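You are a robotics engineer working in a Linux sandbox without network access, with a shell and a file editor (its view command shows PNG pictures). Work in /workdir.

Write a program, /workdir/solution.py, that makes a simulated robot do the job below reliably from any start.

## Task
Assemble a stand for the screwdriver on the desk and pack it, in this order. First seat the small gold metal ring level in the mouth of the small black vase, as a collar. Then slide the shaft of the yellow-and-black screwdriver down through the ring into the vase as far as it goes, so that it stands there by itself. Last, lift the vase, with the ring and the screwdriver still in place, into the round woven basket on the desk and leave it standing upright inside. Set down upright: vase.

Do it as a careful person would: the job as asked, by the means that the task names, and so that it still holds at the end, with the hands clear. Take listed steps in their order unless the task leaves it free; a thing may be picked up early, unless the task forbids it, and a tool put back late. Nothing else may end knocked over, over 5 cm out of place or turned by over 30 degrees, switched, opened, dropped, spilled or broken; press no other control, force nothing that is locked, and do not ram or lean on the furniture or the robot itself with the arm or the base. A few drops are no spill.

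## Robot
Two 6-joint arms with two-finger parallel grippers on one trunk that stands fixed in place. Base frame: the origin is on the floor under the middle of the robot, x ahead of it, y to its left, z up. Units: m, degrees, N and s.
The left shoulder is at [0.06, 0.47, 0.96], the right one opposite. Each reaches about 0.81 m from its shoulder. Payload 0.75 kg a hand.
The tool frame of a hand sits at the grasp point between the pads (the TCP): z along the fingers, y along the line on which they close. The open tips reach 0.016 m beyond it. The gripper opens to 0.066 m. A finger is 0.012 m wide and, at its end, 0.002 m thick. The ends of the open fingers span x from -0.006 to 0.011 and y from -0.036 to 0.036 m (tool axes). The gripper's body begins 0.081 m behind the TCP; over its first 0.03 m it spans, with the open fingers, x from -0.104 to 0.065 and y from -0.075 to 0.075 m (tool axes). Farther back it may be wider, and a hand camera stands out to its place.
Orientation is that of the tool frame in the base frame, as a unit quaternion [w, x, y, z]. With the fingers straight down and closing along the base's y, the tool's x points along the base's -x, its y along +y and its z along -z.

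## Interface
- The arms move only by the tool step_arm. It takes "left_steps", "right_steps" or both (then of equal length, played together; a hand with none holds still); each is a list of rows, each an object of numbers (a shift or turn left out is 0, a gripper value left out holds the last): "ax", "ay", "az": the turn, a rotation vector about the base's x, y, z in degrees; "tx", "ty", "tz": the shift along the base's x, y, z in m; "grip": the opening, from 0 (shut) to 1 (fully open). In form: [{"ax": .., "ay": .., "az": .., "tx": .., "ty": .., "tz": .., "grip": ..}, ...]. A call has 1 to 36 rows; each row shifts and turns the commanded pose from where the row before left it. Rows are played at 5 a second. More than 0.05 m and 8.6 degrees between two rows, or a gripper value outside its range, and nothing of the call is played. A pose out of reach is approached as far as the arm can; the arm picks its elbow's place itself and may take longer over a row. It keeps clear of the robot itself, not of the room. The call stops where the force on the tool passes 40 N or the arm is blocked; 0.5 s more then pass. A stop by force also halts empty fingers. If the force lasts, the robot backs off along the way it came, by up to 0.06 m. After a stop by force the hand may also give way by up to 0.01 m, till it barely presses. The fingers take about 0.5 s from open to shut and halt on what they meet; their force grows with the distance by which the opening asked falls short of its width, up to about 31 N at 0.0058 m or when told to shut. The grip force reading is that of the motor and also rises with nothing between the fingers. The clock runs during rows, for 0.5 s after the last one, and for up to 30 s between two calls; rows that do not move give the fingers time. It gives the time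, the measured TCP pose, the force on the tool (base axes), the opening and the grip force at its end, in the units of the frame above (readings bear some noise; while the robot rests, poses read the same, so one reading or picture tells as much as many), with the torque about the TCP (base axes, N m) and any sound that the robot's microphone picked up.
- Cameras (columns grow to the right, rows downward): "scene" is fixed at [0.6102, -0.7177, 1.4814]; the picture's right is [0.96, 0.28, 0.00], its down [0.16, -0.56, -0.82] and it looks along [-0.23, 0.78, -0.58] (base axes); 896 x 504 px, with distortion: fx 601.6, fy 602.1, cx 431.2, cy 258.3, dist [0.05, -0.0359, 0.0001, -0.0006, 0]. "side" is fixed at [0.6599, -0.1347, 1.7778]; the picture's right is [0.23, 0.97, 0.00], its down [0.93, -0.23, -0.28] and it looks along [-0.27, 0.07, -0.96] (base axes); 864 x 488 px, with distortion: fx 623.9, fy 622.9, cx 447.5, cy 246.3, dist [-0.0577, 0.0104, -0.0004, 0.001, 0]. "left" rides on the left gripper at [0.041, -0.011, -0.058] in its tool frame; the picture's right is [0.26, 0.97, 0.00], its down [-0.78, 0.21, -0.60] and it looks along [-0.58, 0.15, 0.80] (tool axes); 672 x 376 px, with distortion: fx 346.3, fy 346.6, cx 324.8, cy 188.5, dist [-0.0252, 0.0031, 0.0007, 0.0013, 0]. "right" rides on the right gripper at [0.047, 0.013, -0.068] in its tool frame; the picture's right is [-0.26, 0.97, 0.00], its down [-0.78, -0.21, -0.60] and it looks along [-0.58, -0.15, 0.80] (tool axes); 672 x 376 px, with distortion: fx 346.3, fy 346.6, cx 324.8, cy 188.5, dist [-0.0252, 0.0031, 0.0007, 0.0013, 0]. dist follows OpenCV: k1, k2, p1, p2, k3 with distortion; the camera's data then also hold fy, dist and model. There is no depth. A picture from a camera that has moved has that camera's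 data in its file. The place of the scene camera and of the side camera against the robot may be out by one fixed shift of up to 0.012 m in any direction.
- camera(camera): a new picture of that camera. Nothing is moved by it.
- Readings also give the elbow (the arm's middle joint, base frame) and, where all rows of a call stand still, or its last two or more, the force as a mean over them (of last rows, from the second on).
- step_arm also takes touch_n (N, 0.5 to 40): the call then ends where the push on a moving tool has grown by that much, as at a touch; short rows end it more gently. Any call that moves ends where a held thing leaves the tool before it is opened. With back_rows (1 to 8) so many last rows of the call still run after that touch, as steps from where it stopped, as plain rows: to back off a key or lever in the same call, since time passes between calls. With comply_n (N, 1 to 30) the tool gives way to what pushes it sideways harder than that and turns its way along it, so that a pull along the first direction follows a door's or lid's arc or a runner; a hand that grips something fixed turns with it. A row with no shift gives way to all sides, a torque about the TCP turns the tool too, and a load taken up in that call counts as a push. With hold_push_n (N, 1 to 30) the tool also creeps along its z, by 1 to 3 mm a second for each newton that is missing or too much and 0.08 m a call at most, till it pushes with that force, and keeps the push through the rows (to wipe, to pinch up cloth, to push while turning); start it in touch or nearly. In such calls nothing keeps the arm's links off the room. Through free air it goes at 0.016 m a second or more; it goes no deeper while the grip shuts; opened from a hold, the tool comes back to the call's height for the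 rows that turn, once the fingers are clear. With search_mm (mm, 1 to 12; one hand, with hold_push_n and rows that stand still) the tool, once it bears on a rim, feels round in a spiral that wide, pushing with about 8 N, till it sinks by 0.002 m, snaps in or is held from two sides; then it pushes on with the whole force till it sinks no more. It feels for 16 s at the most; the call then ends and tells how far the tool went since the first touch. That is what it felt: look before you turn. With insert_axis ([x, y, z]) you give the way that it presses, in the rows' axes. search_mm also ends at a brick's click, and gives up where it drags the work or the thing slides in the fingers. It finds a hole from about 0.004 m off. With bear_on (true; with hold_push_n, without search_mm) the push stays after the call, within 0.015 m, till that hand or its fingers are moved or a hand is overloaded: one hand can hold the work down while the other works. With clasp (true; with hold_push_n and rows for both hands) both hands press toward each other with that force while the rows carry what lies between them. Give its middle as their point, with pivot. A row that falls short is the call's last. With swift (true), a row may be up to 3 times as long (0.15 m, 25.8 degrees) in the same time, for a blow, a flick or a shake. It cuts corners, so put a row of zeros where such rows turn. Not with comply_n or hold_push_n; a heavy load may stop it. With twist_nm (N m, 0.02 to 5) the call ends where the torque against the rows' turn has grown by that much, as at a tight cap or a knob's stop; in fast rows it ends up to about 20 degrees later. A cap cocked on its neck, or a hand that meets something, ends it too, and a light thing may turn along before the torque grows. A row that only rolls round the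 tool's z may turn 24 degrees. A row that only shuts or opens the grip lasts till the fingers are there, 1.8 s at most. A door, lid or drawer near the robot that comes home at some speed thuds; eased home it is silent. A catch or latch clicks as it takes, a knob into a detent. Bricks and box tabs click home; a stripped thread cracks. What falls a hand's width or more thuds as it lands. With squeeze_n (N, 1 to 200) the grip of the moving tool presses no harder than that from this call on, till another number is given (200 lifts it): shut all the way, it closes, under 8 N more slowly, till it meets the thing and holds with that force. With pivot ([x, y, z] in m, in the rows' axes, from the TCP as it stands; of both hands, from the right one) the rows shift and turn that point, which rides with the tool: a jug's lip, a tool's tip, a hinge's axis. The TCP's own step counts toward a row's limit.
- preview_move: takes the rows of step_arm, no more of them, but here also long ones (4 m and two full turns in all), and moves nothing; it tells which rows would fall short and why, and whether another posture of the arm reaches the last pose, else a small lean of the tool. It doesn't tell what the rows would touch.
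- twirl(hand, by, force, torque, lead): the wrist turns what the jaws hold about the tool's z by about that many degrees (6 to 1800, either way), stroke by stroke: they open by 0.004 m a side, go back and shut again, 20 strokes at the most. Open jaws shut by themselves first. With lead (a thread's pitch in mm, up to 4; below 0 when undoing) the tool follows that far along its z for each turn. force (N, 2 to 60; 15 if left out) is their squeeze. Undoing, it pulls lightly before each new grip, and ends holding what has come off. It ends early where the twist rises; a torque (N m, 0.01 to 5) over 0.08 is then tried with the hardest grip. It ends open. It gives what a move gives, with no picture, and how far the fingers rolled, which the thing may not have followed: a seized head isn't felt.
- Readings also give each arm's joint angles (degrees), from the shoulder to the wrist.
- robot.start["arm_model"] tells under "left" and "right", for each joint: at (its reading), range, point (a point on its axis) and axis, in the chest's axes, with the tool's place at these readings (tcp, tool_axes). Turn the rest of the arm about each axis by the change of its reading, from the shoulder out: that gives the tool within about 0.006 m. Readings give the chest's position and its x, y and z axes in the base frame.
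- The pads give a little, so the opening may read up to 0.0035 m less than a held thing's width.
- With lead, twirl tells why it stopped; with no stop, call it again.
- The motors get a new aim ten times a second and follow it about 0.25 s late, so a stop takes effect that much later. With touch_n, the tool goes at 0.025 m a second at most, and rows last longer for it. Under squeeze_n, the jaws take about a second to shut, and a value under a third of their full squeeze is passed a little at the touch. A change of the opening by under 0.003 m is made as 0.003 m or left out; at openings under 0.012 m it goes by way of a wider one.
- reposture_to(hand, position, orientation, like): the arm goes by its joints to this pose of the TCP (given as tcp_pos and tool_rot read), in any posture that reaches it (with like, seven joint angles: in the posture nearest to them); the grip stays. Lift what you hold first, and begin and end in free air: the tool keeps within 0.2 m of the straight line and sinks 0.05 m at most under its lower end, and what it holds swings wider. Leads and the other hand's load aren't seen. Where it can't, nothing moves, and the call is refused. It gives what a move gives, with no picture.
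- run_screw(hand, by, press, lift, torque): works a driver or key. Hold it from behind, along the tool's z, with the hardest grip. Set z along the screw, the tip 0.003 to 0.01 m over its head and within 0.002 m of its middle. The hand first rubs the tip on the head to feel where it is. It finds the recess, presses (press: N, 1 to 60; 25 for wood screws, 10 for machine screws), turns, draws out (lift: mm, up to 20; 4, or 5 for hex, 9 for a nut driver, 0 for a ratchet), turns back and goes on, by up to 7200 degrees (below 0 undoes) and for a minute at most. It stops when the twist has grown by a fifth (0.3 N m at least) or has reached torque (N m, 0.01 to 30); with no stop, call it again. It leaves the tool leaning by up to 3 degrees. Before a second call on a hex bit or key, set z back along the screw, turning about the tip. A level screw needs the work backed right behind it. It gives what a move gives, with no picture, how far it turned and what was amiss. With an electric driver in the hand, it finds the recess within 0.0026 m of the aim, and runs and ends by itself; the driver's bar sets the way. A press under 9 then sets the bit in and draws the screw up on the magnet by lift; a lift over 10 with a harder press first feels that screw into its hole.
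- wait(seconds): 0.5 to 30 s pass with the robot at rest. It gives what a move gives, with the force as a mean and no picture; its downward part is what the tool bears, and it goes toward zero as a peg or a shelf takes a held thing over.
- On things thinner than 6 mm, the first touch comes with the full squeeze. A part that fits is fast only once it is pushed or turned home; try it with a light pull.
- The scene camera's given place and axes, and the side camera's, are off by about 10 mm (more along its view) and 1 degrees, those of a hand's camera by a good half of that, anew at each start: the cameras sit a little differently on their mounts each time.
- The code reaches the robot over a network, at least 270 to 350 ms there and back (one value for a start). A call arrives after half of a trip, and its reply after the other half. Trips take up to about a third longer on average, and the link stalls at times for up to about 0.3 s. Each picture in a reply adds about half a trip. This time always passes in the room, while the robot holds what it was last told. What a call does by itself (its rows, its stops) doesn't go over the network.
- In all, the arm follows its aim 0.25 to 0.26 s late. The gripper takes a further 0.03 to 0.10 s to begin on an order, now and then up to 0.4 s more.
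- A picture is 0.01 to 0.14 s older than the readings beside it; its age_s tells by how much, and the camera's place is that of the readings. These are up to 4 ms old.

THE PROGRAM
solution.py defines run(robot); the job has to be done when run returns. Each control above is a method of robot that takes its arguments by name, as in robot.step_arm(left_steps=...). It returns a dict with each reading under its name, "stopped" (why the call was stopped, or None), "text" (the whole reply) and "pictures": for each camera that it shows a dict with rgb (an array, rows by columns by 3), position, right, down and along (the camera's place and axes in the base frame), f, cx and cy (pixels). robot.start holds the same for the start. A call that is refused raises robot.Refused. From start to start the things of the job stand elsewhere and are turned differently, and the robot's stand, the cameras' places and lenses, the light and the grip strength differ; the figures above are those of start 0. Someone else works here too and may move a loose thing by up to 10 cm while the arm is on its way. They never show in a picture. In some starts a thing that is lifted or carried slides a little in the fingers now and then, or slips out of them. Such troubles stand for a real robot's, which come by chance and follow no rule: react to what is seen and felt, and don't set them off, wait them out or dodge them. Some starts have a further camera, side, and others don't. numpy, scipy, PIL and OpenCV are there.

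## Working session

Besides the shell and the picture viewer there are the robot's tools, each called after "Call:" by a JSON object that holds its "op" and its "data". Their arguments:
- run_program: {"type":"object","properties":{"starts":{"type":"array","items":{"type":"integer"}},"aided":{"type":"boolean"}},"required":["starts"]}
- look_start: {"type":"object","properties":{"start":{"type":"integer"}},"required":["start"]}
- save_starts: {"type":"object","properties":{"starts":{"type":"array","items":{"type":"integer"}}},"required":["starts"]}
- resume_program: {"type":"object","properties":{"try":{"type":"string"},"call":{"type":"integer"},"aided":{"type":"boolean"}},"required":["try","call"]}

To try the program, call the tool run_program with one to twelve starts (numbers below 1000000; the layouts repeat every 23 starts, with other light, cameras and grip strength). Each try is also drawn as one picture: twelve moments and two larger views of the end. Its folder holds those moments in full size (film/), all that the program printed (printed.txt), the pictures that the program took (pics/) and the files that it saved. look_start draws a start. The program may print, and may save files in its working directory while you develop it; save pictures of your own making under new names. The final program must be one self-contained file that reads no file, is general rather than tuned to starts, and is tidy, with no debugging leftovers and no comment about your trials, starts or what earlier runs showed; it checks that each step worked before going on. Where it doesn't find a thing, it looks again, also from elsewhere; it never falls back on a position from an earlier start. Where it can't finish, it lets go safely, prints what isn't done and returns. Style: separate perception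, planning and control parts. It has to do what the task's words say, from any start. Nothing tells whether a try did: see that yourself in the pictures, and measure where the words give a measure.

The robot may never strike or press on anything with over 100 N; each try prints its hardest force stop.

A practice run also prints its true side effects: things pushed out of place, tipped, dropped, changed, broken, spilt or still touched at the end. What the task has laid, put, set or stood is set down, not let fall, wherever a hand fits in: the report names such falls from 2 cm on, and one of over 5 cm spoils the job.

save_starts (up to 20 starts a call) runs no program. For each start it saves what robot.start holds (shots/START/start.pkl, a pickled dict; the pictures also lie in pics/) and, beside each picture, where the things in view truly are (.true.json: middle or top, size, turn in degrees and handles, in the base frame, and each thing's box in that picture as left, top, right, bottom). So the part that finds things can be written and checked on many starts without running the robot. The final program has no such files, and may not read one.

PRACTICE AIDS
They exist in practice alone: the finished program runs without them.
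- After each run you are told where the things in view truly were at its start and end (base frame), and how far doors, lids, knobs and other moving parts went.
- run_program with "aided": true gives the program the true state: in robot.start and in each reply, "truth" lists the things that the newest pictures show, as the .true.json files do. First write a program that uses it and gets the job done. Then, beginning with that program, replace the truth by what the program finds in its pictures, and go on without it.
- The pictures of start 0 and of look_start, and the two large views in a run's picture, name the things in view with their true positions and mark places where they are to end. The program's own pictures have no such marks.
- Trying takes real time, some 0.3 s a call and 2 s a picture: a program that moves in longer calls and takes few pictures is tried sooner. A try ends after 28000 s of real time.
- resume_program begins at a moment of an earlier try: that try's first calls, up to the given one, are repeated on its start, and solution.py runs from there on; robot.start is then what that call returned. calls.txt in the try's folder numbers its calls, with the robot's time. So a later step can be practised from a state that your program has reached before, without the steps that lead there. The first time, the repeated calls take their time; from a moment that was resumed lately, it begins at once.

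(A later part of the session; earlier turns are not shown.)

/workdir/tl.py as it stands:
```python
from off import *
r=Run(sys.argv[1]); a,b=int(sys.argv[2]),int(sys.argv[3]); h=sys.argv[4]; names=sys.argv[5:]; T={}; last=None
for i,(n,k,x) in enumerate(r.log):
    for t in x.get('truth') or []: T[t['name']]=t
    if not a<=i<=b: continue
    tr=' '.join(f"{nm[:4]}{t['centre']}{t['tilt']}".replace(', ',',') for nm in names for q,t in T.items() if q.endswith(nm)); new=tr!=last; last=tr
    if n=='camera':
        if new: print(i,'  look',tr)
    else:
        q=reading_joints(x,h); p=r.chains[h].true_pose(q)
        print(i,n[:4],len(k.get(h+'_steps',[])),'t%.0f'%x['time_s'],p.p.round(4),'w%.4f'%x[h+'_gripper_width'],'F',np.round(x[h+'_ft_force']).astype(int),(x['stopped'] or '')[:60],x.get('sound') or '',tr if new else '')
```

Call:
{"op": "run_program", "data": {"starts": [42,43,44,45,48,49,50,51,55,56], "aided": true}}

```text
start 42: the program ran to its end; ended at 335 s after 227 calls; force stops 0; side effects: none; picture: runs/030_start42/film.png
truly, at the start (base frame, m): throwing ring middle [0.35, 0.06, 0.805], turned 0.0 degrees; clay vase middle [0.32, 0.18, 0.855], turned 0.0 degrees; cross screwdriver middle [0.48, -0.02, 0.815], turned 0.0 degrees; coiled basket middle [0.339, -0.142, 0.835], turned 1.0 degrees; voice fader middle [0.352, -0.27, 0.85], slid to 0.0 (shut 0.0, open 0.064); display turntable switch middle [0.436, 0.16, 0.846], turned to -0.0 degrees (shut 0.0, open 36.0); clay hen middle [0.33, 0.34, 0.848], turned -90.0 degrees; keys fader middle [0.352, -0.326, 0.85], slid to 0.0 (shut 0.0, open 0.064); voice bass knob middle [0.46, -0.27, 0.85], turned to 130.0 degrees (shut 0.0, open 260.0); voice treble knob middle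 [0.512, -0.27, 0.85], turned to 130.0 degrees (shut 0.0, open 260.0); keys bass knob middle [0.46, -0.326, 0.85], turned to 130.0 degrees (shut 0.0, open 260.0); tape fader middle [0.352, -0.382, 0.85], slid to 0.0 (shut 0.0, open 0.064); display turntable plate middle [0.56, 0.23, 0.841], turned to 0.0 degrees (shut 0.0, open 360.0); display turntable middle [0.54, 0.23, 0.817], turned -90.0 degrees; keys treble knob middle [0.512, -0.326, 0.85], turned to 130.0 degrees (shut 0.0, open 260.0); voice gain knob middle [0.564, -0.27, 0.85], turned to 0.0 degrees (shut 0.0, open 260.0)
truly, at the end (base frame, m): throwing ring middle [0.337, -0.142, 0.913], turned -23.0 degrees; clay vase middle [0.337, -0.142, 0.86], turned -23.0 degrees; cross screwdriver middle [0.334, -0.141, 0.914], turned 135.0 degrees; coiled basket middle [0.339, -0.142, 0.835], turned 1.0 degrees; voice fader middle [0.352, -0.27, 0.85], slid to 0.0 (shut 0.0, open 0.064); keys fader middle [0.352, -0.326, 0.85], slid to 0.0 (shut 0.0, open 0.064); tape fader middle [0.352, -0.382, 0.85], slid to 0.0 (shut 0.0, open 0.064); clay hen middle [0.33, 0.34, 0.848], turned -90.0 degrees; main fader middle [0.352, -0.438, 0.85], slid to 0.0 (shut 0.0, open 0.064); voice bass knob middle [0.46, -0.27, 0.85], turned to 130.0 degrees (shut 0.0, open 260.0); keys bass knob middle [0.46, -0.326, 0.85], turned to 130.0 degrees (shut 0.0, open 260.0); display turntable switch middle [0.436, 0.16, 0.846], turned to -0.0 degrees (shut 0.0, open 36.0); tape bass knob middle [0.46, -0.382, 0.85], turned to 130.0 degrees (shut 0.0, open 260.0); record button middle [0.36, -0.495, 0.844], slid to -0.0 (shut 0.0, open 0.003); voice treble knob middle [0.512, -0.27, 0.85], turned to 130.0 degrees (shut 0.0, open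 260.0); sound mixer middle [0.46, -0.38, 0.946], turned -90.0 degrees
truly, parts that move: voice fader slides from 0 (shut) to 64 (open) mm: 0 at the start, 0 to 0 on the way, 0 at the end; display turntable switch turns from 0 (shut) to 36 (open) degrees: -0 at the start, -0 to -0 on the way, -0 at the end; keys fader slides from 0 (shut) to 64 (open) mm: 0 at the start, 0 to 0 on the way, 0 at the end; voice bass knob turns from 0 (shut) to 260 (open) degrees: 130 at the start, 130 to 130 on the way, 130 at the end; voice treble knob turns from 0 (shut) to 260 (open) degrees: 130 at the start, 130 to 130 on the way, 130 at the end; keys bass knob turns from 0 (shut) to 260 (open) degrees: 130 at the start, 130 to 130 on the way, 130 at the end; tape fader slides from 0 (shut) to 64 (open) mm: 0 at the start, 0 to 0 on the way, 0 at the end; display turntable plate turns from 0 (shut) to 360 (open) degrees: 0 at the start, 0 to 0 on the way, 0 at the end
131 Setback: the screwdriver is no longer held.
227 Done: the vase stands in the basket, with the ring and the screwdriver in place.
2:get_ 42:take-r 65:seat-l 87:leve 105:take-s 131:find 136:take-s 158:stan-l 185:take-v 208:pack-r 222:chec

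start 43: the program ran to its end; ended at 320 s after 219 calls; force stops 0; side effects: none; picture: runs/030_start43/film.png
truly, at the start (base frame, m): throwing ring middle [0.4, -0.04, 0.805], turned 0.0 degrees; clay vase middle [0.37, 0.08, 0.855], turned 0.0 degrees; cross screwdriver middle [0.53, -0.12, 0.815], turned 0.0 degrees; coiled basket middle [0.501, -0.243, 0.835], turned 90.0 degrees; display turntable switch middle [0.486, 0.06, 0.846], turned to -0.0 degrees (shut 0.0, open 36.0); clay hen middle [0.38, 0.24, 0.848], turned -90.0 degrees; voice fader middle [0.402, -0.37, 0.85], slid to 0.0 (shut 0.0, open 0.064); display turntable middle [0.59, 0.13, 0.817], turned -90.0 degrees; display turntable plate middle [0.61, 0.13, 0.841], turned to 0.0 degrees (shut 0.0, open 360.0); keys fader middle [0.402, -0.426, 0.85], slid to 0.0 (shut 0.0, open 0.064); voice bass knob middle [0.51, -0.37, 0.85], turned to 130.0 degrees (shut 0.0, open 260.0)
truly, at the end (base frame, m): throwing ring middle [0.501, -0.242, 0.913], turned -35.0 degrees; clay vase middle [0.501, -0.242, 0.86], turned -35.0 degrees; cross screwdriver middle [0.5, -0.243, 0.914], turned 73.0 degrees; coiled basket middle [0.501, -0.243, 0.835], turned 90.0 degrees; clay hen middle [0.38, 0.24, 0.848], turned -90.0 degrees; voice fader middle [0.402, -0.37, 0.85], slid to 0.0 (shut 0.0, open 0.064); keys fader middle [0.402, -0.426, 0.85], slid to 0.0 (shut 0.0, open 0.064); tape fader middle [0.402, -0.482, 0.85], slid to 0.0 (shut 0.0, open 0.064); voice bass knob middle [0.51, -0.37, 0.85], turned to 130.0 degrees (shut 0.0, open 260.0); right wardrobe door middle [0.334, 0.67, 1.14], turned to 0.0 degrees (shut 0.0, open 108.0); main fader middle [0.402, -0.538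, 0.85], slid to 0.0 (shut 0.0, open 0.064)
truly, parts that move: display turntable switch turns from 0 (shut) to 36 (open) degrees: -0 at the start, -0 to -0 on the way, -0 at the end; voice fader slides from 0 (shut) to 64 (open) mm: 0 at the start, 0 to 0 on the way, 0 at the end; display turntable plate turns from 0 (shut) to 360 (open) degrees: 0 at the start, 0 to 0 on the way, 0 at the end; keys fader slides from 0 (shut) to 64 (open) mm: 0 at the start, 0 to 0 on the way, 0 at the end; voice bass knob turns from 0 (shut) to 260 (open) degrees: 130 at the start, 130 to 130 on the way, 130 at the end; right wardrobe door turns from 0 (shut) to 108 (open) degrees: 0 at the start, 0 to 0 on the way, 0 at the end; tape fader slides from 0 (shut) to 64 (open) mm: 0 at the start, 0 to 0 on the way, 0 at the end; main fader slides from 0 (shut) to 64 (open) mm: 0 at the start, 0 to 0 on the way, 0 at the end
119 Setback: the screwdriver is no longer where it was.
219 Done: the vase stands in the basket, with the ring and the screwdriver in place.
2:get_ 42:take-r 68:seat-l 90:leve 103:take-s 120:find 125:take-s 148:stan-r 176:take-v 198:pack-r 214:chec

start 44: the program ran to its end; ended at 667 s after 388 calls; force stops 0; side effects: clay vase tipped; screwdriver on the floor; coiled basket was pushed out of place; picture: runs/030_start44/film.png
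truly, at the start (base frame, m): throwing ring middle [0.4, -0.04, 0.805], turned 0.0 degrees; clay vase middle [0.37, 0.08, 0.855], turned 0.0 degrees; cross screwdriver middle [0.53, -0.12, 0.815], turned 0.0 degrees; coiled basket middle [0.522, -0.243, 0.835], turned -92.0 degrees; display turntable switch middle [0.486, 0.06, 0.846], turned to -0.0 degrees (shut 0.0, open 36.0); voice fader middle [0.402, -0.37, 0.85], slid to 0.0 (shut 0.0, open 0.064); clay hen middle [0.38, 0.24, 0.848], turned -90.0 degrees; keys fader middle [0.402, -0.426, 0.85], slid to 0.0 (shut 0.0, open 0.064); voice bass knob middle [0.51, -0.37, 0.85], turned to 130.0 degrees (shut 0.0, open 260.0); tape fader middle [0.402, -0.482, 0.85], slid to 0.0 (shut 0.0, open 0.064); voice treble knob middle [0.562, -0.37, 0.85], turned to 130.0 degrees (shut 0.0, open 260.0); keys bass knob middle [0.51, -0.426, 0.85], turned to 130.0 degrees (shut 0.0, open 260.0); display turntable middle [0.59, 0.13, 0.817], turned -90.0 degrees; display turntable plate middle [0.61, 0.13, 0.841], turned to 0.0 degrees (shut 0.0, open 360.0); keys treble knob middle [0.562, -0.426, 0.85], turned to 130.0 degrees (shut 0.0, open 260.0); voice gain knob middle [0.614, -0.37, 0.85], turned to 0.0 degrees (shut 0.0, open 260.0)
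truly, at the end (base frame, m): throwing ring middle [0.493, -0.123, 0.805], turned 102.0 degrees; clay vase middle [0.47, -0.036, 0.834], turned 33.0 degrees; cross screwdriver middle [0.205, 0.341, 0.013], turned 20.0 degrees; coiled basket middle [0.552, -0.263, 0.835], turned -125.0 degrees; voice fader middle [0.402, -0.37, 0.85], slid to 0.0 (shut 0.0, open 0.064); clay hen middle [0.38, 0.24, 0.848], turned -90.0 degrees; keys fader middle [0.402, -0.426, 0.85], slid to 0.0 (shut 0.0, open 0.064); tape fader middle [0.402, -0.482, 0.85], slid to 0.0 (shut 0.0, open 0.064); voice bass knob middle [0.51, -0.37, 0.85], turned to 130.0 degrees (shut 0.0, open 260.0); main fader middle [0.402, -0.538, 0.85], slid to 0.0 (shut 0.0, open 0.064); keys bass knob middle [0.51, -0.426, 0.85], turned to 130.0 degrees (shut 0.0, open 260.0); right wardrobe door middle [0.334, 0.67, 1.14], turned to 0.0 degrees (shut 0.0, open 108.0)
truly, parts that move: display turntable switch turns from 0 (shut) to 36 (open) degrees: -0 at the start, -0 to -0 on the way, -0 at the end; voice fader slides from 0 (shut) to 64 (open) mm: 0 at the start, 0 to 0 on the way, 0 at the end; keys fader slides from 0 (shut) to 64 (open) mm: 0 at the start, 0 to 0 on the way, 0 at the end; voice bass knob turns from 0 (shut) to 260 (open) degrees: 130 at the start, 130 to 130 on the way, 130 at the end; tape fader slides from 0 (shut) to 64 (open) mm: 0 at the start, 0 to 0 on the way, 0 at the end; voice treble knob turns from 0 (shut) to 260 (open) degrees: 130 at the start, 130 to 130 on the way, 130 at the end; keys bass knob turns from 0 (shut) to 260 (open) degrees: 130 at the start, 130 to 130 on the way, 130 at the end; display turntable plate turns from 0 (shut) to 360 (open) degrees: 0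 at the start, 0 to 0.4 on the way, 0.4 at the end
186 Setback: the basket is no longer where it was.
191 Setback: the screwdriver is not seen in the vase.
236 Setback: the screwdriver cannot be found.
274 Setback: the screwdriver cannot be found.
312 Setback: the screwdriver cannot be found.
350 Setback: the screwdriver cannot be found.
388 Setback: the screwdriver cannot be found.
388 Not done: standing the screwdriver in the vase.
388 Not done: standing the vase in the basket.
2:get_ 42:take-r 66:seat-l 88:leve 100:take-s 123:stan-r 159:take-v 181:pack-r 187:find 191:find 195:put_-r 236:find 274:find 312:find 350:find

start 45: the program ran to its end; ended at 353 s after 230 calls; force stops 0; side effects: none; picture: runs/030_start45/film.png
truly, at the start (base frame, m): throwing ring middle [0.35, 0.06, 0.805], turned 0.0 degrees; clay vase middle [0.32, 0.18, 0.855], turned 0.0 degrees; cross screwdriver middle [0.48, -0.02, 0.815], turned 0.0 degrees; coiled basket middle [0.378, -0.137, 0.835], turned -170.0 degrees; voice fader middle [0.352, -0.27, 0.85], slid to 0.0 (shut 0.0, open 0.064); display turntable switch middle [0.436, 0.16, 0.846], turned to -0.0 degrees (shut 0.0, open 36.0); clay hen middle [0.33, 0.34, 0.848], turned -90.0 degrees; keys fader middle [0.352, -0.326, 0.85], slid to 0.0 (shut 0.0, open 0.064); voice bass knob middle [0.46, -0.27, 0.85], turned to 130.0 degrees (shut 0.0, open 260.0); voice treble knob middle [0.512, -0.27, 0.85], turned to 130.0 degrees (shut 0.0, open 260.0); keys bass knob middle [0.46, -0.326, 0.85], turned to 130.0 degrees (shut 0.0, open 260.0); tape fader middle [0.352, -0.382, 0.85], slid to 0.0 (shut 0.0, open 0.064); display turntable plate middle [0.56, 0.23, 0.841], turned to 0.0 degrees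 (shut 0.0, open 360.0); display turntable middle [0.54, 0.23, 0.817], turned -90.0 degrees; keys treble knob middle [0.512, -0.326, 0.85], turned to 130.0 degrees (shut 0.0, open 260.0); voice gain knob middle [0.564, -0.27, 0.85], turned to 0.0 degrees (shut 0.0, open 260.0)
truly, at the end (base frame, m): throwing ring middle [0.381, -0.138, 0.913], turned -24.0 degrees; clay vase middle [0.381, -0.138, 0.86], turned -25.0 degrees; cross screwdriver middle [0.378, -0.14, 0.914], turned -128.0 degrees; coiled basket middle [0.378, -0.137, 0.835], turned -170.0 degrees; voice fader middle [0.352, -0.27, 0.85], slid to 0.0 (shut 0.0, open 0.064); keys fader middle [0.352, -0.326, 0.85], slid to 0.0 (shut 0.0, open 0.064); tape fader middle [0.352, -0.382, 0.85], slid to 0.0 (shut 0.0, open 0.064); clay hen middle [0.33, 0.34, 0.848], turned -90.0 degrees; main fader middle [0.352, -0.438, 0.85], slid to 0.0 (shut 0.0, open 0.064); voice bass knob middle [0.46, -0.27, 0.85], turned to 130.0 degrees (shut 0.0, open 260.0); keys bass knob middle [0.46, -0.326, 0.85], turned to 130.0 degrees (shut 0.0, open 260.0); tape bass knob middle [0.46, -0.382, 0.85], turned to 130.0 degrees (shut 0.0, open 260.0); display turntable switch middle [0.436, 0.16, 0.846], turned to -0.0 degrees (shut 0.0, open 36.0); record button middle [0.36, -0.495, 0.844], slid to -0.0 (shut 0.0, open 0.003); sound mixer middle [0.46, -0.38, 0.946], turned -90.0 degrees; voice treble knob middle [0.512, -0.27, 0.85], turned to 130.0 degrees (shut 0.0, open 260.0)
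truly, parts that move: voice fader slides from 0 (shut) to 64 (open) mm: 0 at the start, 0 to 0 on the way, 0 at the end; display turntable switch turns from 0 (shut) to 36 (open) degrees: -0 at the start, -0 to -0 on the way, -0 at the end; keys fader slides from 0 (shut) to 64 (open) mm: 0 at the start, 0 to 0 on the way, 0 at the end; voice bass knob turns from 0 (shut) to 260 (open) degrees: 130 at the start, 130 to 130 on the way, 130 at the end; voice treble knob turns from 0 (shut) to 260 (open) degrees: 130 at the start, 130 to 130 on the way, 130 at the end; keys bass knob turns from 0 (shut) to 260 (open) degrees: 130 at the start, 130 to 130 on the way, 130 at the end; tape fader slides from 0 (shut) to 64 (open) mm: 0 at the start, 0 to 0 on the way, 0 at the end; display turntable plate turns from 0 (shut) to 360 (open) degrees: 0 at the start, 0 to 0 on the way, 0 at the end
130 Setback: the screwdriver is no longer held.
230 Done: the vase stands in the basket, with the ring and the screwdriver in place.
2:get_ 42:take-r 64:seat-l 86:leve 104:take-s 130:find 135:take-s 157:stan-r 188:take-v 211:pack-r 225:chec

start 48: the program ran to its end; ended at 326 s after 210 calls; force stops 0; side effects: none; picture: runs/030_start48/film.png
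truly, at the start (base frame, m): throwing ring middle [0.4, 0.01, 0.805], turned 0.0 degrees; clay vase middle [0.37, 0.13, 0.855], turned 0.0 degrees; cross screwdriver middle [0.53, -0.07, 0.815], turned 0.0 degrees; coiled basket middle [0.408, -0.193, 0.835], turned 95.0 degrees; clay hen middle [0.38, 0.29, 0.848], turned -90.0 degrees; display turntable switch middle [0.486, 0.11, 0.846], turned to -0.0 degrees (shut 0.0, open 36.0); voice fader middle [0.402, -0.32, 0.85], slid to 0.0 (shut 0.0, open 0.064); display turntable plate middle [0.61, 0.18, 0.841], turned to 0.0 degrees (shut 0.0, open 360.0); display turntable middle [0.59, 0.18, 0.817], turned -90.0 degrees; keys fader middle [0.402, -0.376, 0.85], slid to 0.0 (shut 0.0, open 0.064); voice bass knob middle [0.51, -0.32, 0.85], turned to 130.0 degrees (shut 0.0, open 260.0); voice treble knob middle [0.562, -0.32, 0.85], turned to 130.0 degrees (shut 0.0, open 260.0)
truly, at the end (base frame, m): throwing ring middle [0.409, -0.192, 0.913], turned -20.0 degrees; clay vase middle [0.409, -0.192, 0.86], turned -20.0 degrees; cross screwdriver middle [0.406, -0.193, 0.914], turned 21.0 degrees; coiled basket middle [0.408, -0.193, 0.835], turned 95.0 degrees; voice fader middle [0.402, -0.32, 0.85], slid to 0.0 (shut 0.0, open 0.064); clay hen middle [0.38, 0.29, 0.848], turned -90.0 degrees; keys fader middle [0.402, -0.376, 0.85], slid to 0.0 (shut 0.0, open 0.064); tape fader middle [0.402, -0.432, 0.85], slid to 0.0 (shut 0.0, open 0.064); main fader middle [0.402, -0.488, 0.85], slid to 0.0 (shut 0.0, open 0.064); voice bass knob middle [0.51, -0.32, 0.85], turned to 130.0 degrees (shut 0.0, open 260.0); keys bass knob middle [0.51, -0.376, 0.85], turned to 130.0 degrees (shut 0.0, open 260.0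); display turntable switch middle [0.486, 0.11, 0.846], turned to -0.0 degrees (shut 0.0, open 36.0); tape bass knob middle [0.51, -0.432, 0.85], turned to 130.0 degrees (shut 0.0, open 260.0); voice treble knob middle [0.562, -0.32, 0.85], turned to 130.0 degrees (shut 0.0, open 260.0); record button middle [0.41, -0.545, 0.844], slid to -0.0 (shut 0.0, open 0.003)
truly, parts that move: display turntable switch turns from 0 (shut) to 36 (open) degrees: -0 at the start, -0 to -0 on the way, -0 at the end; voice fader slides from 0 (shut) to 64 (open) mm: 0 at the start, 0 to 0 on the way, 0 at the end; display turntable plate turns from 0 (shut) to 360 (open) degrees: 0 at the start, 0 to 0 on the way, 0 at the end; keys fader slides from 0 (shut) to 64 (open) mm: 0 at the start, 0 to 0 on the way, 0 at the end; voice bass knob turns from 0 (shut) to 260 (open) degrees: 130 at the start, 130 to 130 on the way, 130 at the end; voice treble knob turns from 0 (shut) to 260 (open) degrees: 130 at the start, 130 to 130 on the way, 130 at the end; tape fader slides from 0 (shut) to 64 (open) mm: 0 at the start, 0 to 0 on the way, 0 at the end; main fader slides from 0 (shut) to 64 (open) mm: 0 at the start, 0 to 0 on the way, 0 at the end
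210 Done: the vase stands in the basket, with the ring and the screwdriver in place.
2:get_ 42:take-r 65:seat-l 97:leve 110:take-s 133:stan-r 167:take-v 191:pack-r 205:chec

start 49: the program ran to its end; ended at 328 s after 203 calls; force stops 0; side effects: none; picture: runs/030_start49/film.png
truly, at the start (base frame, m): throwing ring middle [0.4, 0.01, 0.805], turned 0.0 degrees; clay vase middle [0.37, 0.13, 0.855], turned 0.0 degrees; cross screwdriver middle [0.53, -0.07, 0.815], turned 0.0 degrees; coiled basket middle [0.425, -0.191, 0.835], turned -90.0 degrees; display turntable switch middle [0.486, 0.11, 0.846], turned to -0.0 degrees (shut 0.0, open 36.0); clay hen middle [0.38, 0.29, 0.848], turned -90.0 degrees; voice fader middle [0.402, -0.32, 0.85], slid to 0.0 (shut 0.0, open 0.064); keys fader middle [0.402, -0.376, 0.85], slid to 0.0 (shut 0.0, open 0.064); voice bass knob middle [0.51, -0.32, 0.85], turned to 130.0 degrees (shut 0.0, open 260.0); display turntable middle [0.59, 0.18, 0.817], turned -90.0 degrees; display turntable plate middle [0.61, 0.18, 0.841], turned to 0.0 degrees (shut 0.0, open 360.0); tape fader middle [0.402, -0.432, 0.85], slid to 0.0 (shut 0.0, open 0.064); keys bass knob middle [0.51, -0.376, 0.85], turned to 130.0 degrees (shut 0.0, open 260.0); voice treble knob middle [0.562, -0.32, 0.85], turned to 130.0 degrees (shut 0.0, open 260.0)
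truly, at the end (base frame, m): throwing ring middle [0.423, -0.192, 0.913], turned -24.0 degrees; clay vase middle [0.423, -0.192, 0.86], turned -24.0 degrees; cross screwdriver middle [0.42, -0.192, 0.914], turned 45.0 degrees; coiled basket middle [0.425, -0.191, 0.835], turned -90.0 degrees; voice fader middle [0.402, -0.32, 0.85], slid to 0.0 (shut 0.0, open 0.064); clay hen middle [0.38, 0.29, 0.848], turned -90.0 degrees; keys fader middle [0.402, -0.376, 0.85], slid to 0.0 (shut 0.0, open 0.064); tape fader middle [0.402, -0.432, 0.85], slid to 0.0 (shut 0.0, open 0.064); main fader middle [0.402, -0.488, 0.85], slid to 0.0 (shut 0.0, open 0.064); voice bass knob middle [0.51, -0.32, 0.85], turned to 130.0 degrees (shut 0.0, open 260.0); keys bass knob middle [0.51, -0.376, 0.85], turned to 130.0 degrees (shut 0.0, open 260.0); display turntable switch middle [0.486, 0.11, 0.846], turned to -0.0 degrees (shut 0.0, open 36.0); tape bass knob middle [0.51, -0.432, 0.85], turned to 130.0 degrees (shut 0.0, open 260.0); voice treble knob middle [0.562, -0.32, 0.85], turned to 130.0 degrees (shut 0.0, open 260.0); record button middle [0.41, -0.545, 0.844], slid to -0.0 (shut 0.0, open 0.003)
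truly, parts that move: display turntable switch turns from 0 (shut) to 36 (open) degrees: -0 at the start, -0 to -0 on the way, -0 at the end; voice fader slides from 0 (shut) to 64 (open) mm: 0 at the start, 0 to 0 on the way, 0 at the end; keys fader slides from 0 (shut) to 64 (open) mm: 0 at the start, 0 to 0 on the way, 0 at the end; voice bass knob turns from 0 (shut) to 260 (open) degrees: 130 at the start, 130 to 130 on the way, 130 at the end; display turntable plate turns from 0 (shut) to 360 (open) degrees: 0 at the start, 0 to 0 on the way, 0 at the end; tape fader slides from 0 (shut) to 64 (open) mm: 0 at the start, 0 to 0 on the way, 0 at the end; keys bass knob turns from 0 (shut) to 260 (open) degrees: 130 at the start, 130 to 130 on the way, 130 at the end; voice treble knob turns from 0 (shut) to 260 (open) degrees: 130 at the start, 130 to 130 on the way, 130 at the end
203 Done: the vase stands in the basket, with the ring and the screwdriver in place.
2:get_ 42:take-r 65:seat-l 93:leve 110:take-s 133:stan-r 162:take-v 184:pack-r 198:chec

start 50: the program ran to its end; ended at 320 s after 199 calls; force stops 0; side effects: none; picture: runs/030_start50/film.png
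truly, at the start (base frame, m): throwing ring middle [0.35, 0.06, 0.805], turned 0.0 degrees; clay vase middle [0.32, 0.18, 0.855], turned 0.0 degrees; cross screwdriver middle [0.48, -0.02, 0.815], turned 0.0 degrees; coiled basket middle [0.379, -0.135, 0.835], turned -174.0 degrees; clay hen middle [0.33, 0.34, 0.848], turned -90.0 degrees; display turntable switch middle [0.436, 0.16, 0.846], turned to -0.0 degrees (shut 0.0, open 36.0); display turntable plate middle [0.56, 0.23, 0.841], turned to 0.0 degrees (shut 0.0, open 360.0); voice fader middle [0.352, -0.27, 0.85], slid to 0.0 (shut 0.0, open 0.064); display turntable middle [0.54, 0.23, 0.817], turned -90.0 degrees; voice bass knob middle [0.46, -0.27, 0.85], turned to 130.0 degrees (shut 0.0, open 260.0); keys fader middle [0.352, -0.326, 0.85], slid to 0.0 (shut 0.0, open 0.064); voice treble knob middle [0.512, -0.27, 0.85], turned to 130.0 degrees (shut 0.0, open 260.0); keys bass knob middle [0.46, -0.326, 0.85], turned to 130.0 degrees (shut 0.0, open 260.0); tape fader middle [0.352, -0.382, 0.85], slid to 0.0 (shut 0.0, open 0.064); voice gain knob middle [0.564, -0.27, 0.85], turned to 0.0 degrees (shut 0.0, open 260.0); keys treble knob middle [0.512, -0.326, 0.85], turned to 130.0 degrees (shut 0.0, open 260.0)
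truly, at the end (base frame, m): throwing ring middle [0.385, -0.134, 0.913], turned -18.0 degrees; clay vase middle [0.385, -0.134, 0.86], turned -18.0 degrees; cross screwdriver middle [0.38, -0.135, 0.915], turned 179.0 degrees; coiled basket middle [0.379, -0.135, 0.835], turned -174.0 degrees; voice fader middle [0.352, -0.27, 0.85], slid to 0.0 (shut 0.0, open 0.064); keys fader middle [0.352, -0.326, 0.85], slid to 0.0 (shut 0.0, open 0.064); tape fader middle [0.352, -0.382, 0.85], slid to 0.0 (shut 0.0, open 0.064); clay hen middle [0.33, 0.34, 0.848], turned -90.0 degrees; main fader middle [0.352, -0.438, 0.85], slid to 0.0 (shut 0.0, open 0.064); voice bass knob middle [0.46, -0.27, 0.85], turned to 130.0 degrees (shut 0.0, open 260.0); keys bass knob middle [0.46, -0.326, 0.85], turned to 130.0 degrees (shut 0.0, open 260.0); display turntable switch middle [0.436, 0.16, 0.846], turned to -0.0 degrees (shut 0.0, open 36.0); tape bass knob middle [0.46, -0.382, 0.85], turned to 130.0 degrees (shut 0.0, open 260.0); record button middle [0.36, -0.495, 0.844], slid to -0.0 (shut 0.0, open 0.003); voice treble knob middle [0.512, -0.27, 0.85], turned to 130.0 degrees (shut 0.0, open 260.0); sound mixer middle [0.46, -0.38, 0.946], turned -90.0 degrees
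truly, parts that move: display turntable switch turns from 0 (shut) to 36 (open) degrees: -0 at the start, -0 to -0 on the way, -0 at the end; display turntable plate turns from 0 (shut) to 360 (open) degrees: 0 at the start, 0 to 0 on the way, 0 at the end; voice fader slides from 0 (shut) to 64 (open) mm: 0 at the start, 0 to 0 on the way, 0 at the end; voice bass knob turns from 0 (shut) to 260 (open) degrees: 130 at the start, 130 to 130 on the way, 130 at the end; keys fader slides from 0 (shut) to 64 (open) mm: 0 at the start, 0 to 0 on the way, 0 at the end; voice treble knob turns from 0 (shut) to 260 (open) degrees: 130 at the start, 130 to 130 on the way, 130 at the end; keys bass knob turns from 0 (shut) to 260 (open) degrees: 130 at the start, 130 to 130 on the way, 130 at the end; tape fader slides from 0 (shut) to 64 (open) mm: 0 at the start, 0 to 0 on the way, 0 at the end
199 Done: the vase stands in the basket, with the ring and the screwdriver in place.
2:get_ 42:take-r 64:seat-l 89:leve 101:take-s 124:stan-r 158:take-v 180:pack-r 194:chec

start 51: the program ran to its end; ended at 313 s after 197 calls; force stops 0; side effects: none; picture: runs/030_start51/film.png
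truly, at the start (base frame, m): throwing ring middle [0.35, 0.06, 0.805], turned 0.0 degrees; clay vase middle [0.32, 0.18, 0.855], turned 0.0 degrees; cross screwdriver middle [0.48, -0.02, 0.815], turned 0.0 degrees; coiled basket middle [0.455, -0.145, 0.835], turned -2.0 degrees; display turntable switch middle [0.436, 0.16, 0.846], turned to -0.0 degrees (shut 0.0, open 36.0); clay hen middle [0.33, 0.34, 0.848], turned -90.0 degrees; voice fader middle [0.352, -0.27, 0.85], slid to 0.0 (shut 0.0, open 0.064); keys fader middle [0.352, -0.326, 0.85], slid to 0.0 (shut 0.0, open 0.064); voice bass knob middle [0.46, -0.27, 0.85], turned to 130.0 degrees (shut 0.0, open 260.0); display turntable plate middle [0.56, 0.23, 0.841], turned to 0.0 degrees (shut 0.0, open 360.0); display turntable middle [0.54, 0.23, 0.817], turned -90.0 degrees; voice treble knob middle [0.512, -0.27, 0.85], turned to 130.0 degrees (shut 0.0, open 260.0); keys bass knob middle [0.46, -0.326, 0.85], turned to 130.0 degrees (shut 0.0, open 260.0); tape fader middle [0.352, -0.382, 0.85], slid to 0.0 (shut 0.0, open 0.064); keys treble knob middle [0.512, -0.326, 0.85], turned to 130.0 degrees (shut 0.0, open 260.0); voice gain knob middle [0.564, -0.27, 0.85], turned to 0.0 degrees (shut 0.0, open 260.0)
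truly, at the end (base frame, m): throwing ring middle [0.454, -0.146, 0.915], turned -20.0 degrees; clay vase middle [0.454, -0.146, 0.86], turned -30.0 degrees; cross screwdriver middle [0.45, -0.149, 0.916], turned -102.0 degrees; coiled basket middle [0.455, -0.145, 0.835], turned -2.0 degrees; voice fader middle [0.352, -0.27, 0.85], slid to 0.0 (shut 0.0, open 0.064); keys fader middle [0.352, -0.326, 0.85], slid to 0.0 (shut 0.0, open 0.064); tape fader middle [0.352, -0.382, 0.85], slid to 0.0 (shut 0.0, open 0.064); clay hen middle [0.33, 0.34, 0.848], turned -90.0 degrees; main fader middle [0.352, -0.438, 0.85], slid to 0.0 (shut 0.0, open 0.064); voice bass knob middle [0.46, -0.27, 0.85], turned to 130.0 degrees (shut 0.0, open 260.0); keys bass knob middle [0.46, -0.326, 0.85], turned to 130.0 degrees (shut 0.0, open 260.0); display turntable switch middle [0.436, 0.16, 0.846], turned to -0.0 degrees (shut 0.0, open 36.0); tape bass knob middle [0.46, -0.382, 0.85], turned to 130.0 degrees (shut 0.0, open 260.0); record button middle [0.36, -0.495, 0.844], slid to -0.0 (shut 0.0, open 0.003); voice treble knob middle [0.512, -0.27, 0.85], turned to 130.0 degrees (shut 0.0, open 260.0); sound mixer middle [0.46, -0.38, 0.946], turned -90.0 degrees
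truly, parts that move: display turntable switch turns from 0 (shut) to 36 (open) degrees: -0 at the start, -0 to -0 on the way, -0 at the end; voice fader slides from 0 (shut) to 64 (open) mm: 0 at the start, 0 to 0 on the way, 0 at the end; keys fader slides from 0 (shut) to 64 (open) mm: 0 at the start, 0 to 0 on the way, 0 at the end; voice bass knob turns from 0 (shut) to 260 (open) degrees: 130 at the start, 130 to 130 on the way, 130 at the end; display turntable plate turns from 0 (shut) to 360 (open) degrees: 0 at the start, 0 to 0 on the way, 0 at the end; voice treble knob turns from 0 (shut) to 260 (open) degrees: 130 at the start, 130 to 130 on the way, 130 at the end; keys bass knob turns from 0 (shut) to 260 (open) degrees: 130 at the start, 130 to 130 on the way, 130 at the end; tape fader slides from 0 (shut) to 64 (open) mm: 0 at the start, 0 to 0 on the way, 0 at the end
197 Done: the vase stands in the basket, with the ring and the screwdriver in place.
2:get_ 42:take-r 67:seat-l 91:leve 103:take-s 125:stan-l 154:take-v 177:pack-r 192:chec

start 55: the program ran to its end; ended at 292 s after 190 calls; force stops 0; side effects: none; picture: runs/030_start55/film.png
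truly, at the start (base frame, m): throwing ring middle [0.4, 0.01, 0.805], turned 0.0 degrees; clay vase middle [0.37, 0.13, 0.855], turned 0.0 degrees; cross screwdriver middle [0.53, -0.07, 0.815], turned 0.0 degrees; coiled basket middle [0.518, -0.192, 0.835], turned 175.0 degrees; clay hen middle [0.38, 0.29, 0.848], turned -90.0 degrees; display turntable switch middle [0.486, 0.11, 0.846], turned to -0.0 degrees (shut 0.0, open 36.0); voice fader middle [0.402, -0.32, 0.85], slid to 0.0 (shut 0.0, open 0.064); keys fader middle [0.402, -0.376, 0.85], slid to 0.0 (shut 0.0, open 0.064); display turntable plate middle [0.61, 0.18, 0.841], turned to 0.0 degrees (shut 0.0, open 360.0); display turntable middle [0.59, 0.18, 0.817], turned -90.0 degrees; voice bass knob middle [0.51, -0.32, 0.85], turned to 130.0 degrees (shut 0.0, open 260.0); tape fader middle [0.402, -0.432, 0.85], slid to 0.0 (shut 0.0, open 0.064); keys bass knob middle [0.51, -0.376, 0.85], turned to 130.0 degrees (shut 0.0, open 260.0); voice treble knob middle [0.562, -0.32, 0.85], turned to 130.0 degrees (shut 0.0, open 260.0)
truly, at the end (base frame, m): throwing ring middle [0.52, -0.196, 0.913], turned -30.0 degrees; clay vase middle [0.52, -0.196, 0.86], turned -30.0 degrees; cross screwdriver middle [0.518, -0.2, 0.914], turned -109.0 degrees; coiled basket middle [0.518, -0.192, 0.835], turned 175.0 degrees; voice fader middle [0.402, -0.32, 0.85], slid to 0.0 (shut 0.0, open 0.064); clay hen middle [0.38, 0.29, 0.848], turned -90.0 degrees; keys fader middle [0.402, -0.376, 0.85], slid to 0.0 (shut 0.0, open 0.064); tape fader middle [0.402, -0.432, 0.85], slid to 0.0 (shut 0.0, open 0.064); main fader middle [0.402, -0.488, 0.85], slid to 0.0 (shut 0.0, open 0.064); voice bass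 knob middle [0.51, -0.32, 0.85], turned to 130.0 degrees (shut 0.0, open 260.0); keys bass knob middle [0.51, -0.376, 0.85], turned to 130.0 degrees (shut 0.0, open 260.0); display turntable switch middle [0.486, 0.11, 0.846], turned to -0.0 degrees (shut 0.0, open 36.0)
truly, parts that move: display turntable switch turns from 0 (shut) to 36 (open) degrees: -0 at the start, -0 to -0 on the way, -0 at the end; voice fader slides from 0 (shut) to 64 (open) mm: 0 at the start, 0 to 0 on the way, 0 at the end; keys fader slides from 0 (shut) to 64 (open) mm: 0 at the start, 0 to 0 on the way, 0 at the end; display turntable plate turns from 0 (shut) to 360 (open) degrees: 0 at the start, 0 to 0 on the way, 0 at the end; voice bass knob turns from 0 (shut) to 260 (open) degrees: 130 at the start, 130 to 130 on the way, 130 at the end; tape fader slides from 0 (shut) to 64 (open) mm: 0 at the start, 0 to 0 on the way, 0 at the end; keys bass knob turns from 0 (shut) to 260 (open) degrees: 130 at the start, 130 to 130 on the way, 130 at the end; voice treble knob turns from 0 (shut) to 260 (open) degrees: 130 at the start, 130 to 130 on the way, 130 at the end
190 Done: the vase stands in the basket, with the ring and the screwdriver in place.
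2:get_ 42:take-r 64:seat-l 87:leve 99:take-s 122:stan-r 149:take-v 171:pack-r 185:chec

start 56: the program ran to its end; ended at 310 s after 196 calls; force stops 0; side effects: none; picture: runs/030_start56/film.png
truly, at the start (base frame, m): throwing ring middle [0.4, 0.01, 0.805], turned 0.0 degrees; clay vase middle [0.37, 0.13, 0.855], turned 0.0 degrees; cross screwdriver middle [0.53, -0.07, 0.815], turned 0.0 degrees; coiled basket middle [0.461, -0.187, 0.835], turned 92.0 degrees; clay hen middle [0.38, 0.29, 0.848], turned -90.0 degrees; display turntable switch middle [0.486, 0.11, 0.846], turned to -0.0 degrees (shut 0.0, open 36.0); voice fader middle [0.402, -0.32, 0.85], slid to 0.0 (shut 0.0, open 0.064); display turntable plate middle [0.61, 0.18, 0.841], turned to 0.0 degrees (shut 0.0, open 360.0); display turntable middle [0.59, 0.18, 0.817], turned -90.0 degrees; keys fader middle [0.402, -0.376, 0.85], slid to 0.0 (shut 0.0, open 0.064); voice bass knob middle [0.51, -0.32, 0.85], turned to 130.0 degrees (shut 0.0, open 260.0)
truly, at the end (base frame, m): throwing ring middle [0.462, -0.189, 0.913], turned -21.0 degrees; clay vase middle [0.462, -0.189, 0.86], turned -21.0 degrees; cross screwdriver middle [0.458, -0.187, 0.914], turned 121.0 degrees; coiled basket middle [0.461, -0.187, 0.835], turned 92.0 degrees; voice fader middle [0.402, -0.32, 0.85], slid to 0.0 (shut 0.0, open 0.064); keys fader middle [0.402, -0.376, 0.85], slid to 0.0 (shut 0.0, open 0.064); clay hen middle [0.38, 0.29, 0.848], turned -90.0 degrees; tape fader middle [0.402, -0.432, 0.85], slid to 0.0 (shut 0.0, open 0.064); main fader middle [0.402, -0.488, 0.85], slid to 0.0 (shut 0.0, open 0.064); voice bass knob middle [0.51, -0.32, 0.85], turned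 to 130.0 degrees (shut 0.0, open 260.0); keys bass knob middle [0.51, -0.376, 0.85], turned to 130.0 degrees (shut 0.0, open 260.0); tape bass knob middle [0.51, -0.432, 0.85], turned to 130.0 degrees (shut 0.0, open 260.0); display turntable switch middle [0.486, 0.11, 0.846], turned to -0.0 degrees (shut 0.0, open 36.0); record button middle [0.41, -0.545, 0.844], slid to -0.0 (shut 0.0, open 0.003); voice treble knob middle [0.562, -0.32, 0.85], turned to 130.0 degrees (shut 0.0, open 260.0)
truly, parts that move: display turntable switch turns from 0 (shut) to 36 (open) degrees: -0 at the start, -0 to -0 on the way, -0 at the end; voice fader slides from 0 (shut) to 64 (open) mm: 0 at the start, 0 to 0 on the way, 0 at the end; display turntable plate turns from 0 (shut) to 360 (open) degrees: 0 at the start, 0 to 0 on the way, 0 at the end; keys fader slides from 0 (shut) to 64 (open) mm: 0 at the start, 0 to 0 on the way, 0 at the end; voice bass knob turns from 0 (shut) to 260 (open) degrees: 130 at the start, 130 to 130 on the way, 130 at the end; tape fader slides from 0 (shut) to 64 (open) mm: 0 at the start, 0 to 0 on the way, 0 at the end; main fader slides from 0 (shut) to 64 (open) mm: 0 at the start, 0 to 0 on the way, 0 at the end; keys bass knob turns from 0 (shut) to 260 (open) degrees: 130 at the start, 130 to 130 on the way, 130 at the end
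196 Done: the vase stands in the basket, with the ring and the screwdriver in place.
2:get_ 42:take-r 68:seat-l 91:leve 103:take-s 126:stan-r 154:take-v 177:pack-r 191:chec
```

```bash
cd /workdir; python3 ev.py 030 | cut -c1-520; python3 tl.py 030_start44 168 200 right vase ring driver basket
```

```text
030_start42 82:ring moved [ 0.     0.    -0.009] leve(r4) take-s(r1) 125:scre slid [ 0.015 -0.006  0.087] 125:STOP in row 6 (right hand): the held thing left the tool; 127:scre slid [ 0.   -0.    0.04] 131:"the screwdriver is no longer he" take-s(r1) 159:scre slid [-0.004  0.001 -0.004] take-v(r1) chec(r0) 227:"Done: the vase stands in the b" end tilts 0 0 88
030_start43 85:ring moved [-0.001  0.    -0.009] leve(r6) take-s(r0) 115:scre moved [0.042 0.078 0.   ] 119:"the screwdriver is no longer wh" take-s(r0) 149:scre slid [-0.01 -0.   -0.  ] take-v(r0) 194:vase slid [-0.001  0.009  0.   ] 199:vase slid [ 0.003 -0.012 -0.005] chec(r0) 219:"Done: the vase stands in the b" end tilts 0 0 97
030_start44 83:ring moved [-0.001  0.001 -0.009] leve(r11) take-s(r0) take-v(r0) 177:vase slid [ 0.075 -0.     0.062] 182:vase slid [-0.011  0.178  0.061] 182:bask moved [ 0.031 -0.022  0.006] 183:bask moved [ 0.     0.001 -0.006] 186:"the basket is no longer where i" 187:vase slid [-0.01   0.011 -0.005] 191:"the screwdriver is not seen in " 196:vase slid [ 0.028 -0.322 -0.076] 196:scre moved [-0.161  0.297 -0.016] 197:vase slid [-0.061  0.004 -0.046] 197:scre moved [ 0.004  0.003 -0.074] 198:vase slid [-0.005 -0.0
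030_start45 81:ring moved [-0.002 -0.001 -0.006] leve(r20) take-s(r3) 124:scre slid [0.048 0.005 0.115] 124:STOP in row 8 (right hand): the held thing left the tool; 130:"the screwdriver is no longer he" take-s(r3) 158:scre slid [ 0.005 -0.002  0.001] take-v(r3) 207:vase slid [ 0.001 -0.005 -0.001] chec(r2) 230:"Done: the vase stands in the b" end tilts 0 2 88
030_start48 92:ring moved [ 0.    0.   -0.01] leve(r1) take-s(r0) take-v(r0) chec(r0) 210:"Done: the vase stands in the b" end tilts 0 0 93
030_start49 88:ring moved [ 0.    -0.002 -0.008] leve(r6) take-s(r4) 134:scre slid [0.009 0.006 0.005] take-v(r4) chec(r3) 203:"Done: the vase stands in the b" end tilts 0 3 96
030_start50 84:ring moved [ 0.     0.    -0.007] leve(r14) take-s(r0) take-v(r0) chec(r0) 199:"Done: the vase stands in the b" end tilts 0 0 83
030_start51 86:ring moved [ 0.     0.    -0.006] leve(r1) take-s(r0) take-v(r0) chec(r0) 197:"Done: the vase stands in the b" end tilts 0 0 90
030_start55 82:ring moved [ 0.     0.    -0.009] leve(r5) take-s(r0) 123:scre slid [-0.008 -0.003 -0.001] take-v(r0) chec(r0) 190:"Done: the vase stands in the b" end tilts 0 0 87
030_start56 86:ring moved [-0.001  0.    -0.007] leve(r4) take-s(r1) 127:scre slid [ 0.001 -0.01   0.002] take-v(r1) 173:vase slid [0.004 0.004 0.001] 178:vase slid [-0.004 -0.006  0.003] 189:vase tilt 3 chec(r1) 196:"Done: the vase stands in the b" end tilts 0 1 86
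168   look vase[0.37,0.08,0.855]0 ring[0.37,0.08,0.908]0 driv[0.367,0.081,0.909]91 bask[0.522,-0.243,0.835]0
170 step 3 t262 [0.3611 0.0595 0.9055] w0.0659 F [ -8 -15   2]   
175 step 3 t265 [0.371  0.0802 0.8934] w0.0659 F [ -9 -14   1]   
176 step 2 t267 [0.3706 0.0812 0.8945] w0.0432 F [-4 -6  5]   vase[0.368,0.081,0.856]1 ring[0.367,0.082,0.908]1 driv[0.364,0.082,0.909]92 bask[0.522,-0.243,0.835]0
177 step 7 t270 [0.3692 0.0812 0.991 ] w0.0230 F [ -1   0 -10]   vase[0.376,0.097,0.857]5 ring[0.375,0.093,0.91]4 driv[0.364,0.073,0.933]114 bask[0.522,-0.243,0.835]0
178   look vase[0.376,0.098,0.857]4 ring[0.375,0.093,0.909]4 driv[0.364,0.073,0.934]114 bask[0.522,-0.243,0.835]0
179   look vase[0.376,0.098,0.857]4 ring[0.375,0.094,0.909]4 driv[0.365,0.073,0.934]114 bask[0.522,-0.243,0.835]0
181   look vase[0.376,0.098,0.857]4 ring[0.375,0.094,0.909]4 driv[0.365,0.073,0.935]114 bask[0.522,-0.243,0.835]0
182 step 27 t281 [ 0.5246 -0.2391  0.9931] w0.0223 F [ 6  5 -8]   vase[0.501,-0.049,0.834]102 ring[0.493,-0.123,0.805]180 driv[0.525,-0.232,0.946]126 bask[0.553,-0.265,0.841]7
183   look vase[0.501,-0.049,0.834]102 ring[0.493,-0.123,0.805]180 driv[0.527,-0.237,0.946]126 bask[0.553,-0.264,0.835]0
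187 step 2 t284 [ 0.5283 -0.2461  0.986 ] w0.0220 F [-14  -6  -1]   vase[0.501,-0.049,0.834]102 ring[0.493,-0.123,0.805]180 driv[0.53,-0.241,0.94]128 bask[0.553,-0.263,0.835]0
189   look vase[0.501,-0.049,0.834]102 ring[0.493,-0.123,0.805]180 driv[0.53,-0.241,0.94]128 bask[0.552,-0.263,0.835]0
191   look vase[0.501,-0.049,0.834]102 ring[0.493,-0.123,0.805]180 driv[0.531,-0.241,0.94]128 bask[0.552,-0.263,0.835]0
196 step 25 t297 [0.3676 0.0461 0.9634] w0.0220 F [ -8 -14  -1]   vase[0.47,-0.036,0.834]102 ring[0.493,-0.123,0.805]180 driv[0.37,0.056,0.924]134 bask[0.552,-0.263,0.835]0
197 step 7 t299 [0.3707 0.0453 0.8867] w0.0216 F [-1  3  7]   vase[0.47,-0.036,0.834]102 ring[0.493,-0.123,0.805]180 driv[0.374,0.059,0.85]138 bask[0.552,-0.263,0.835]0
198 step 2 t301 [0.3693 0.0449 0.881 ] w0.0212 F [1 4 5]   vase[0.47,-0.036,0.834]102 ring[0.493,-0.123,0.805]180 driv[0.373,0.06,0.847]140 bask[0.552,-0.263,0.835]0
199 step 5 t302 [0.3695 0.0451 0.8748] w0.0212 F [-1 -1  7]   vase[0.47,-0.036,0.834]102 ring[0.493,-0.123,0.805]180 driv[0.374,0.061,0.842]141 bask[0.552,-0.263,0.835]0
200 step 2 t304 [0.3682 0.0447 0.87  ] w0.0659 F [-1  2  4]   vase[0.47,-0.036,0.834]102 ring[0.493,-0.123,0.805]180 driv[0.207,0.31,0.035]15 bask[0.552,-0.263,0.835]0
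```

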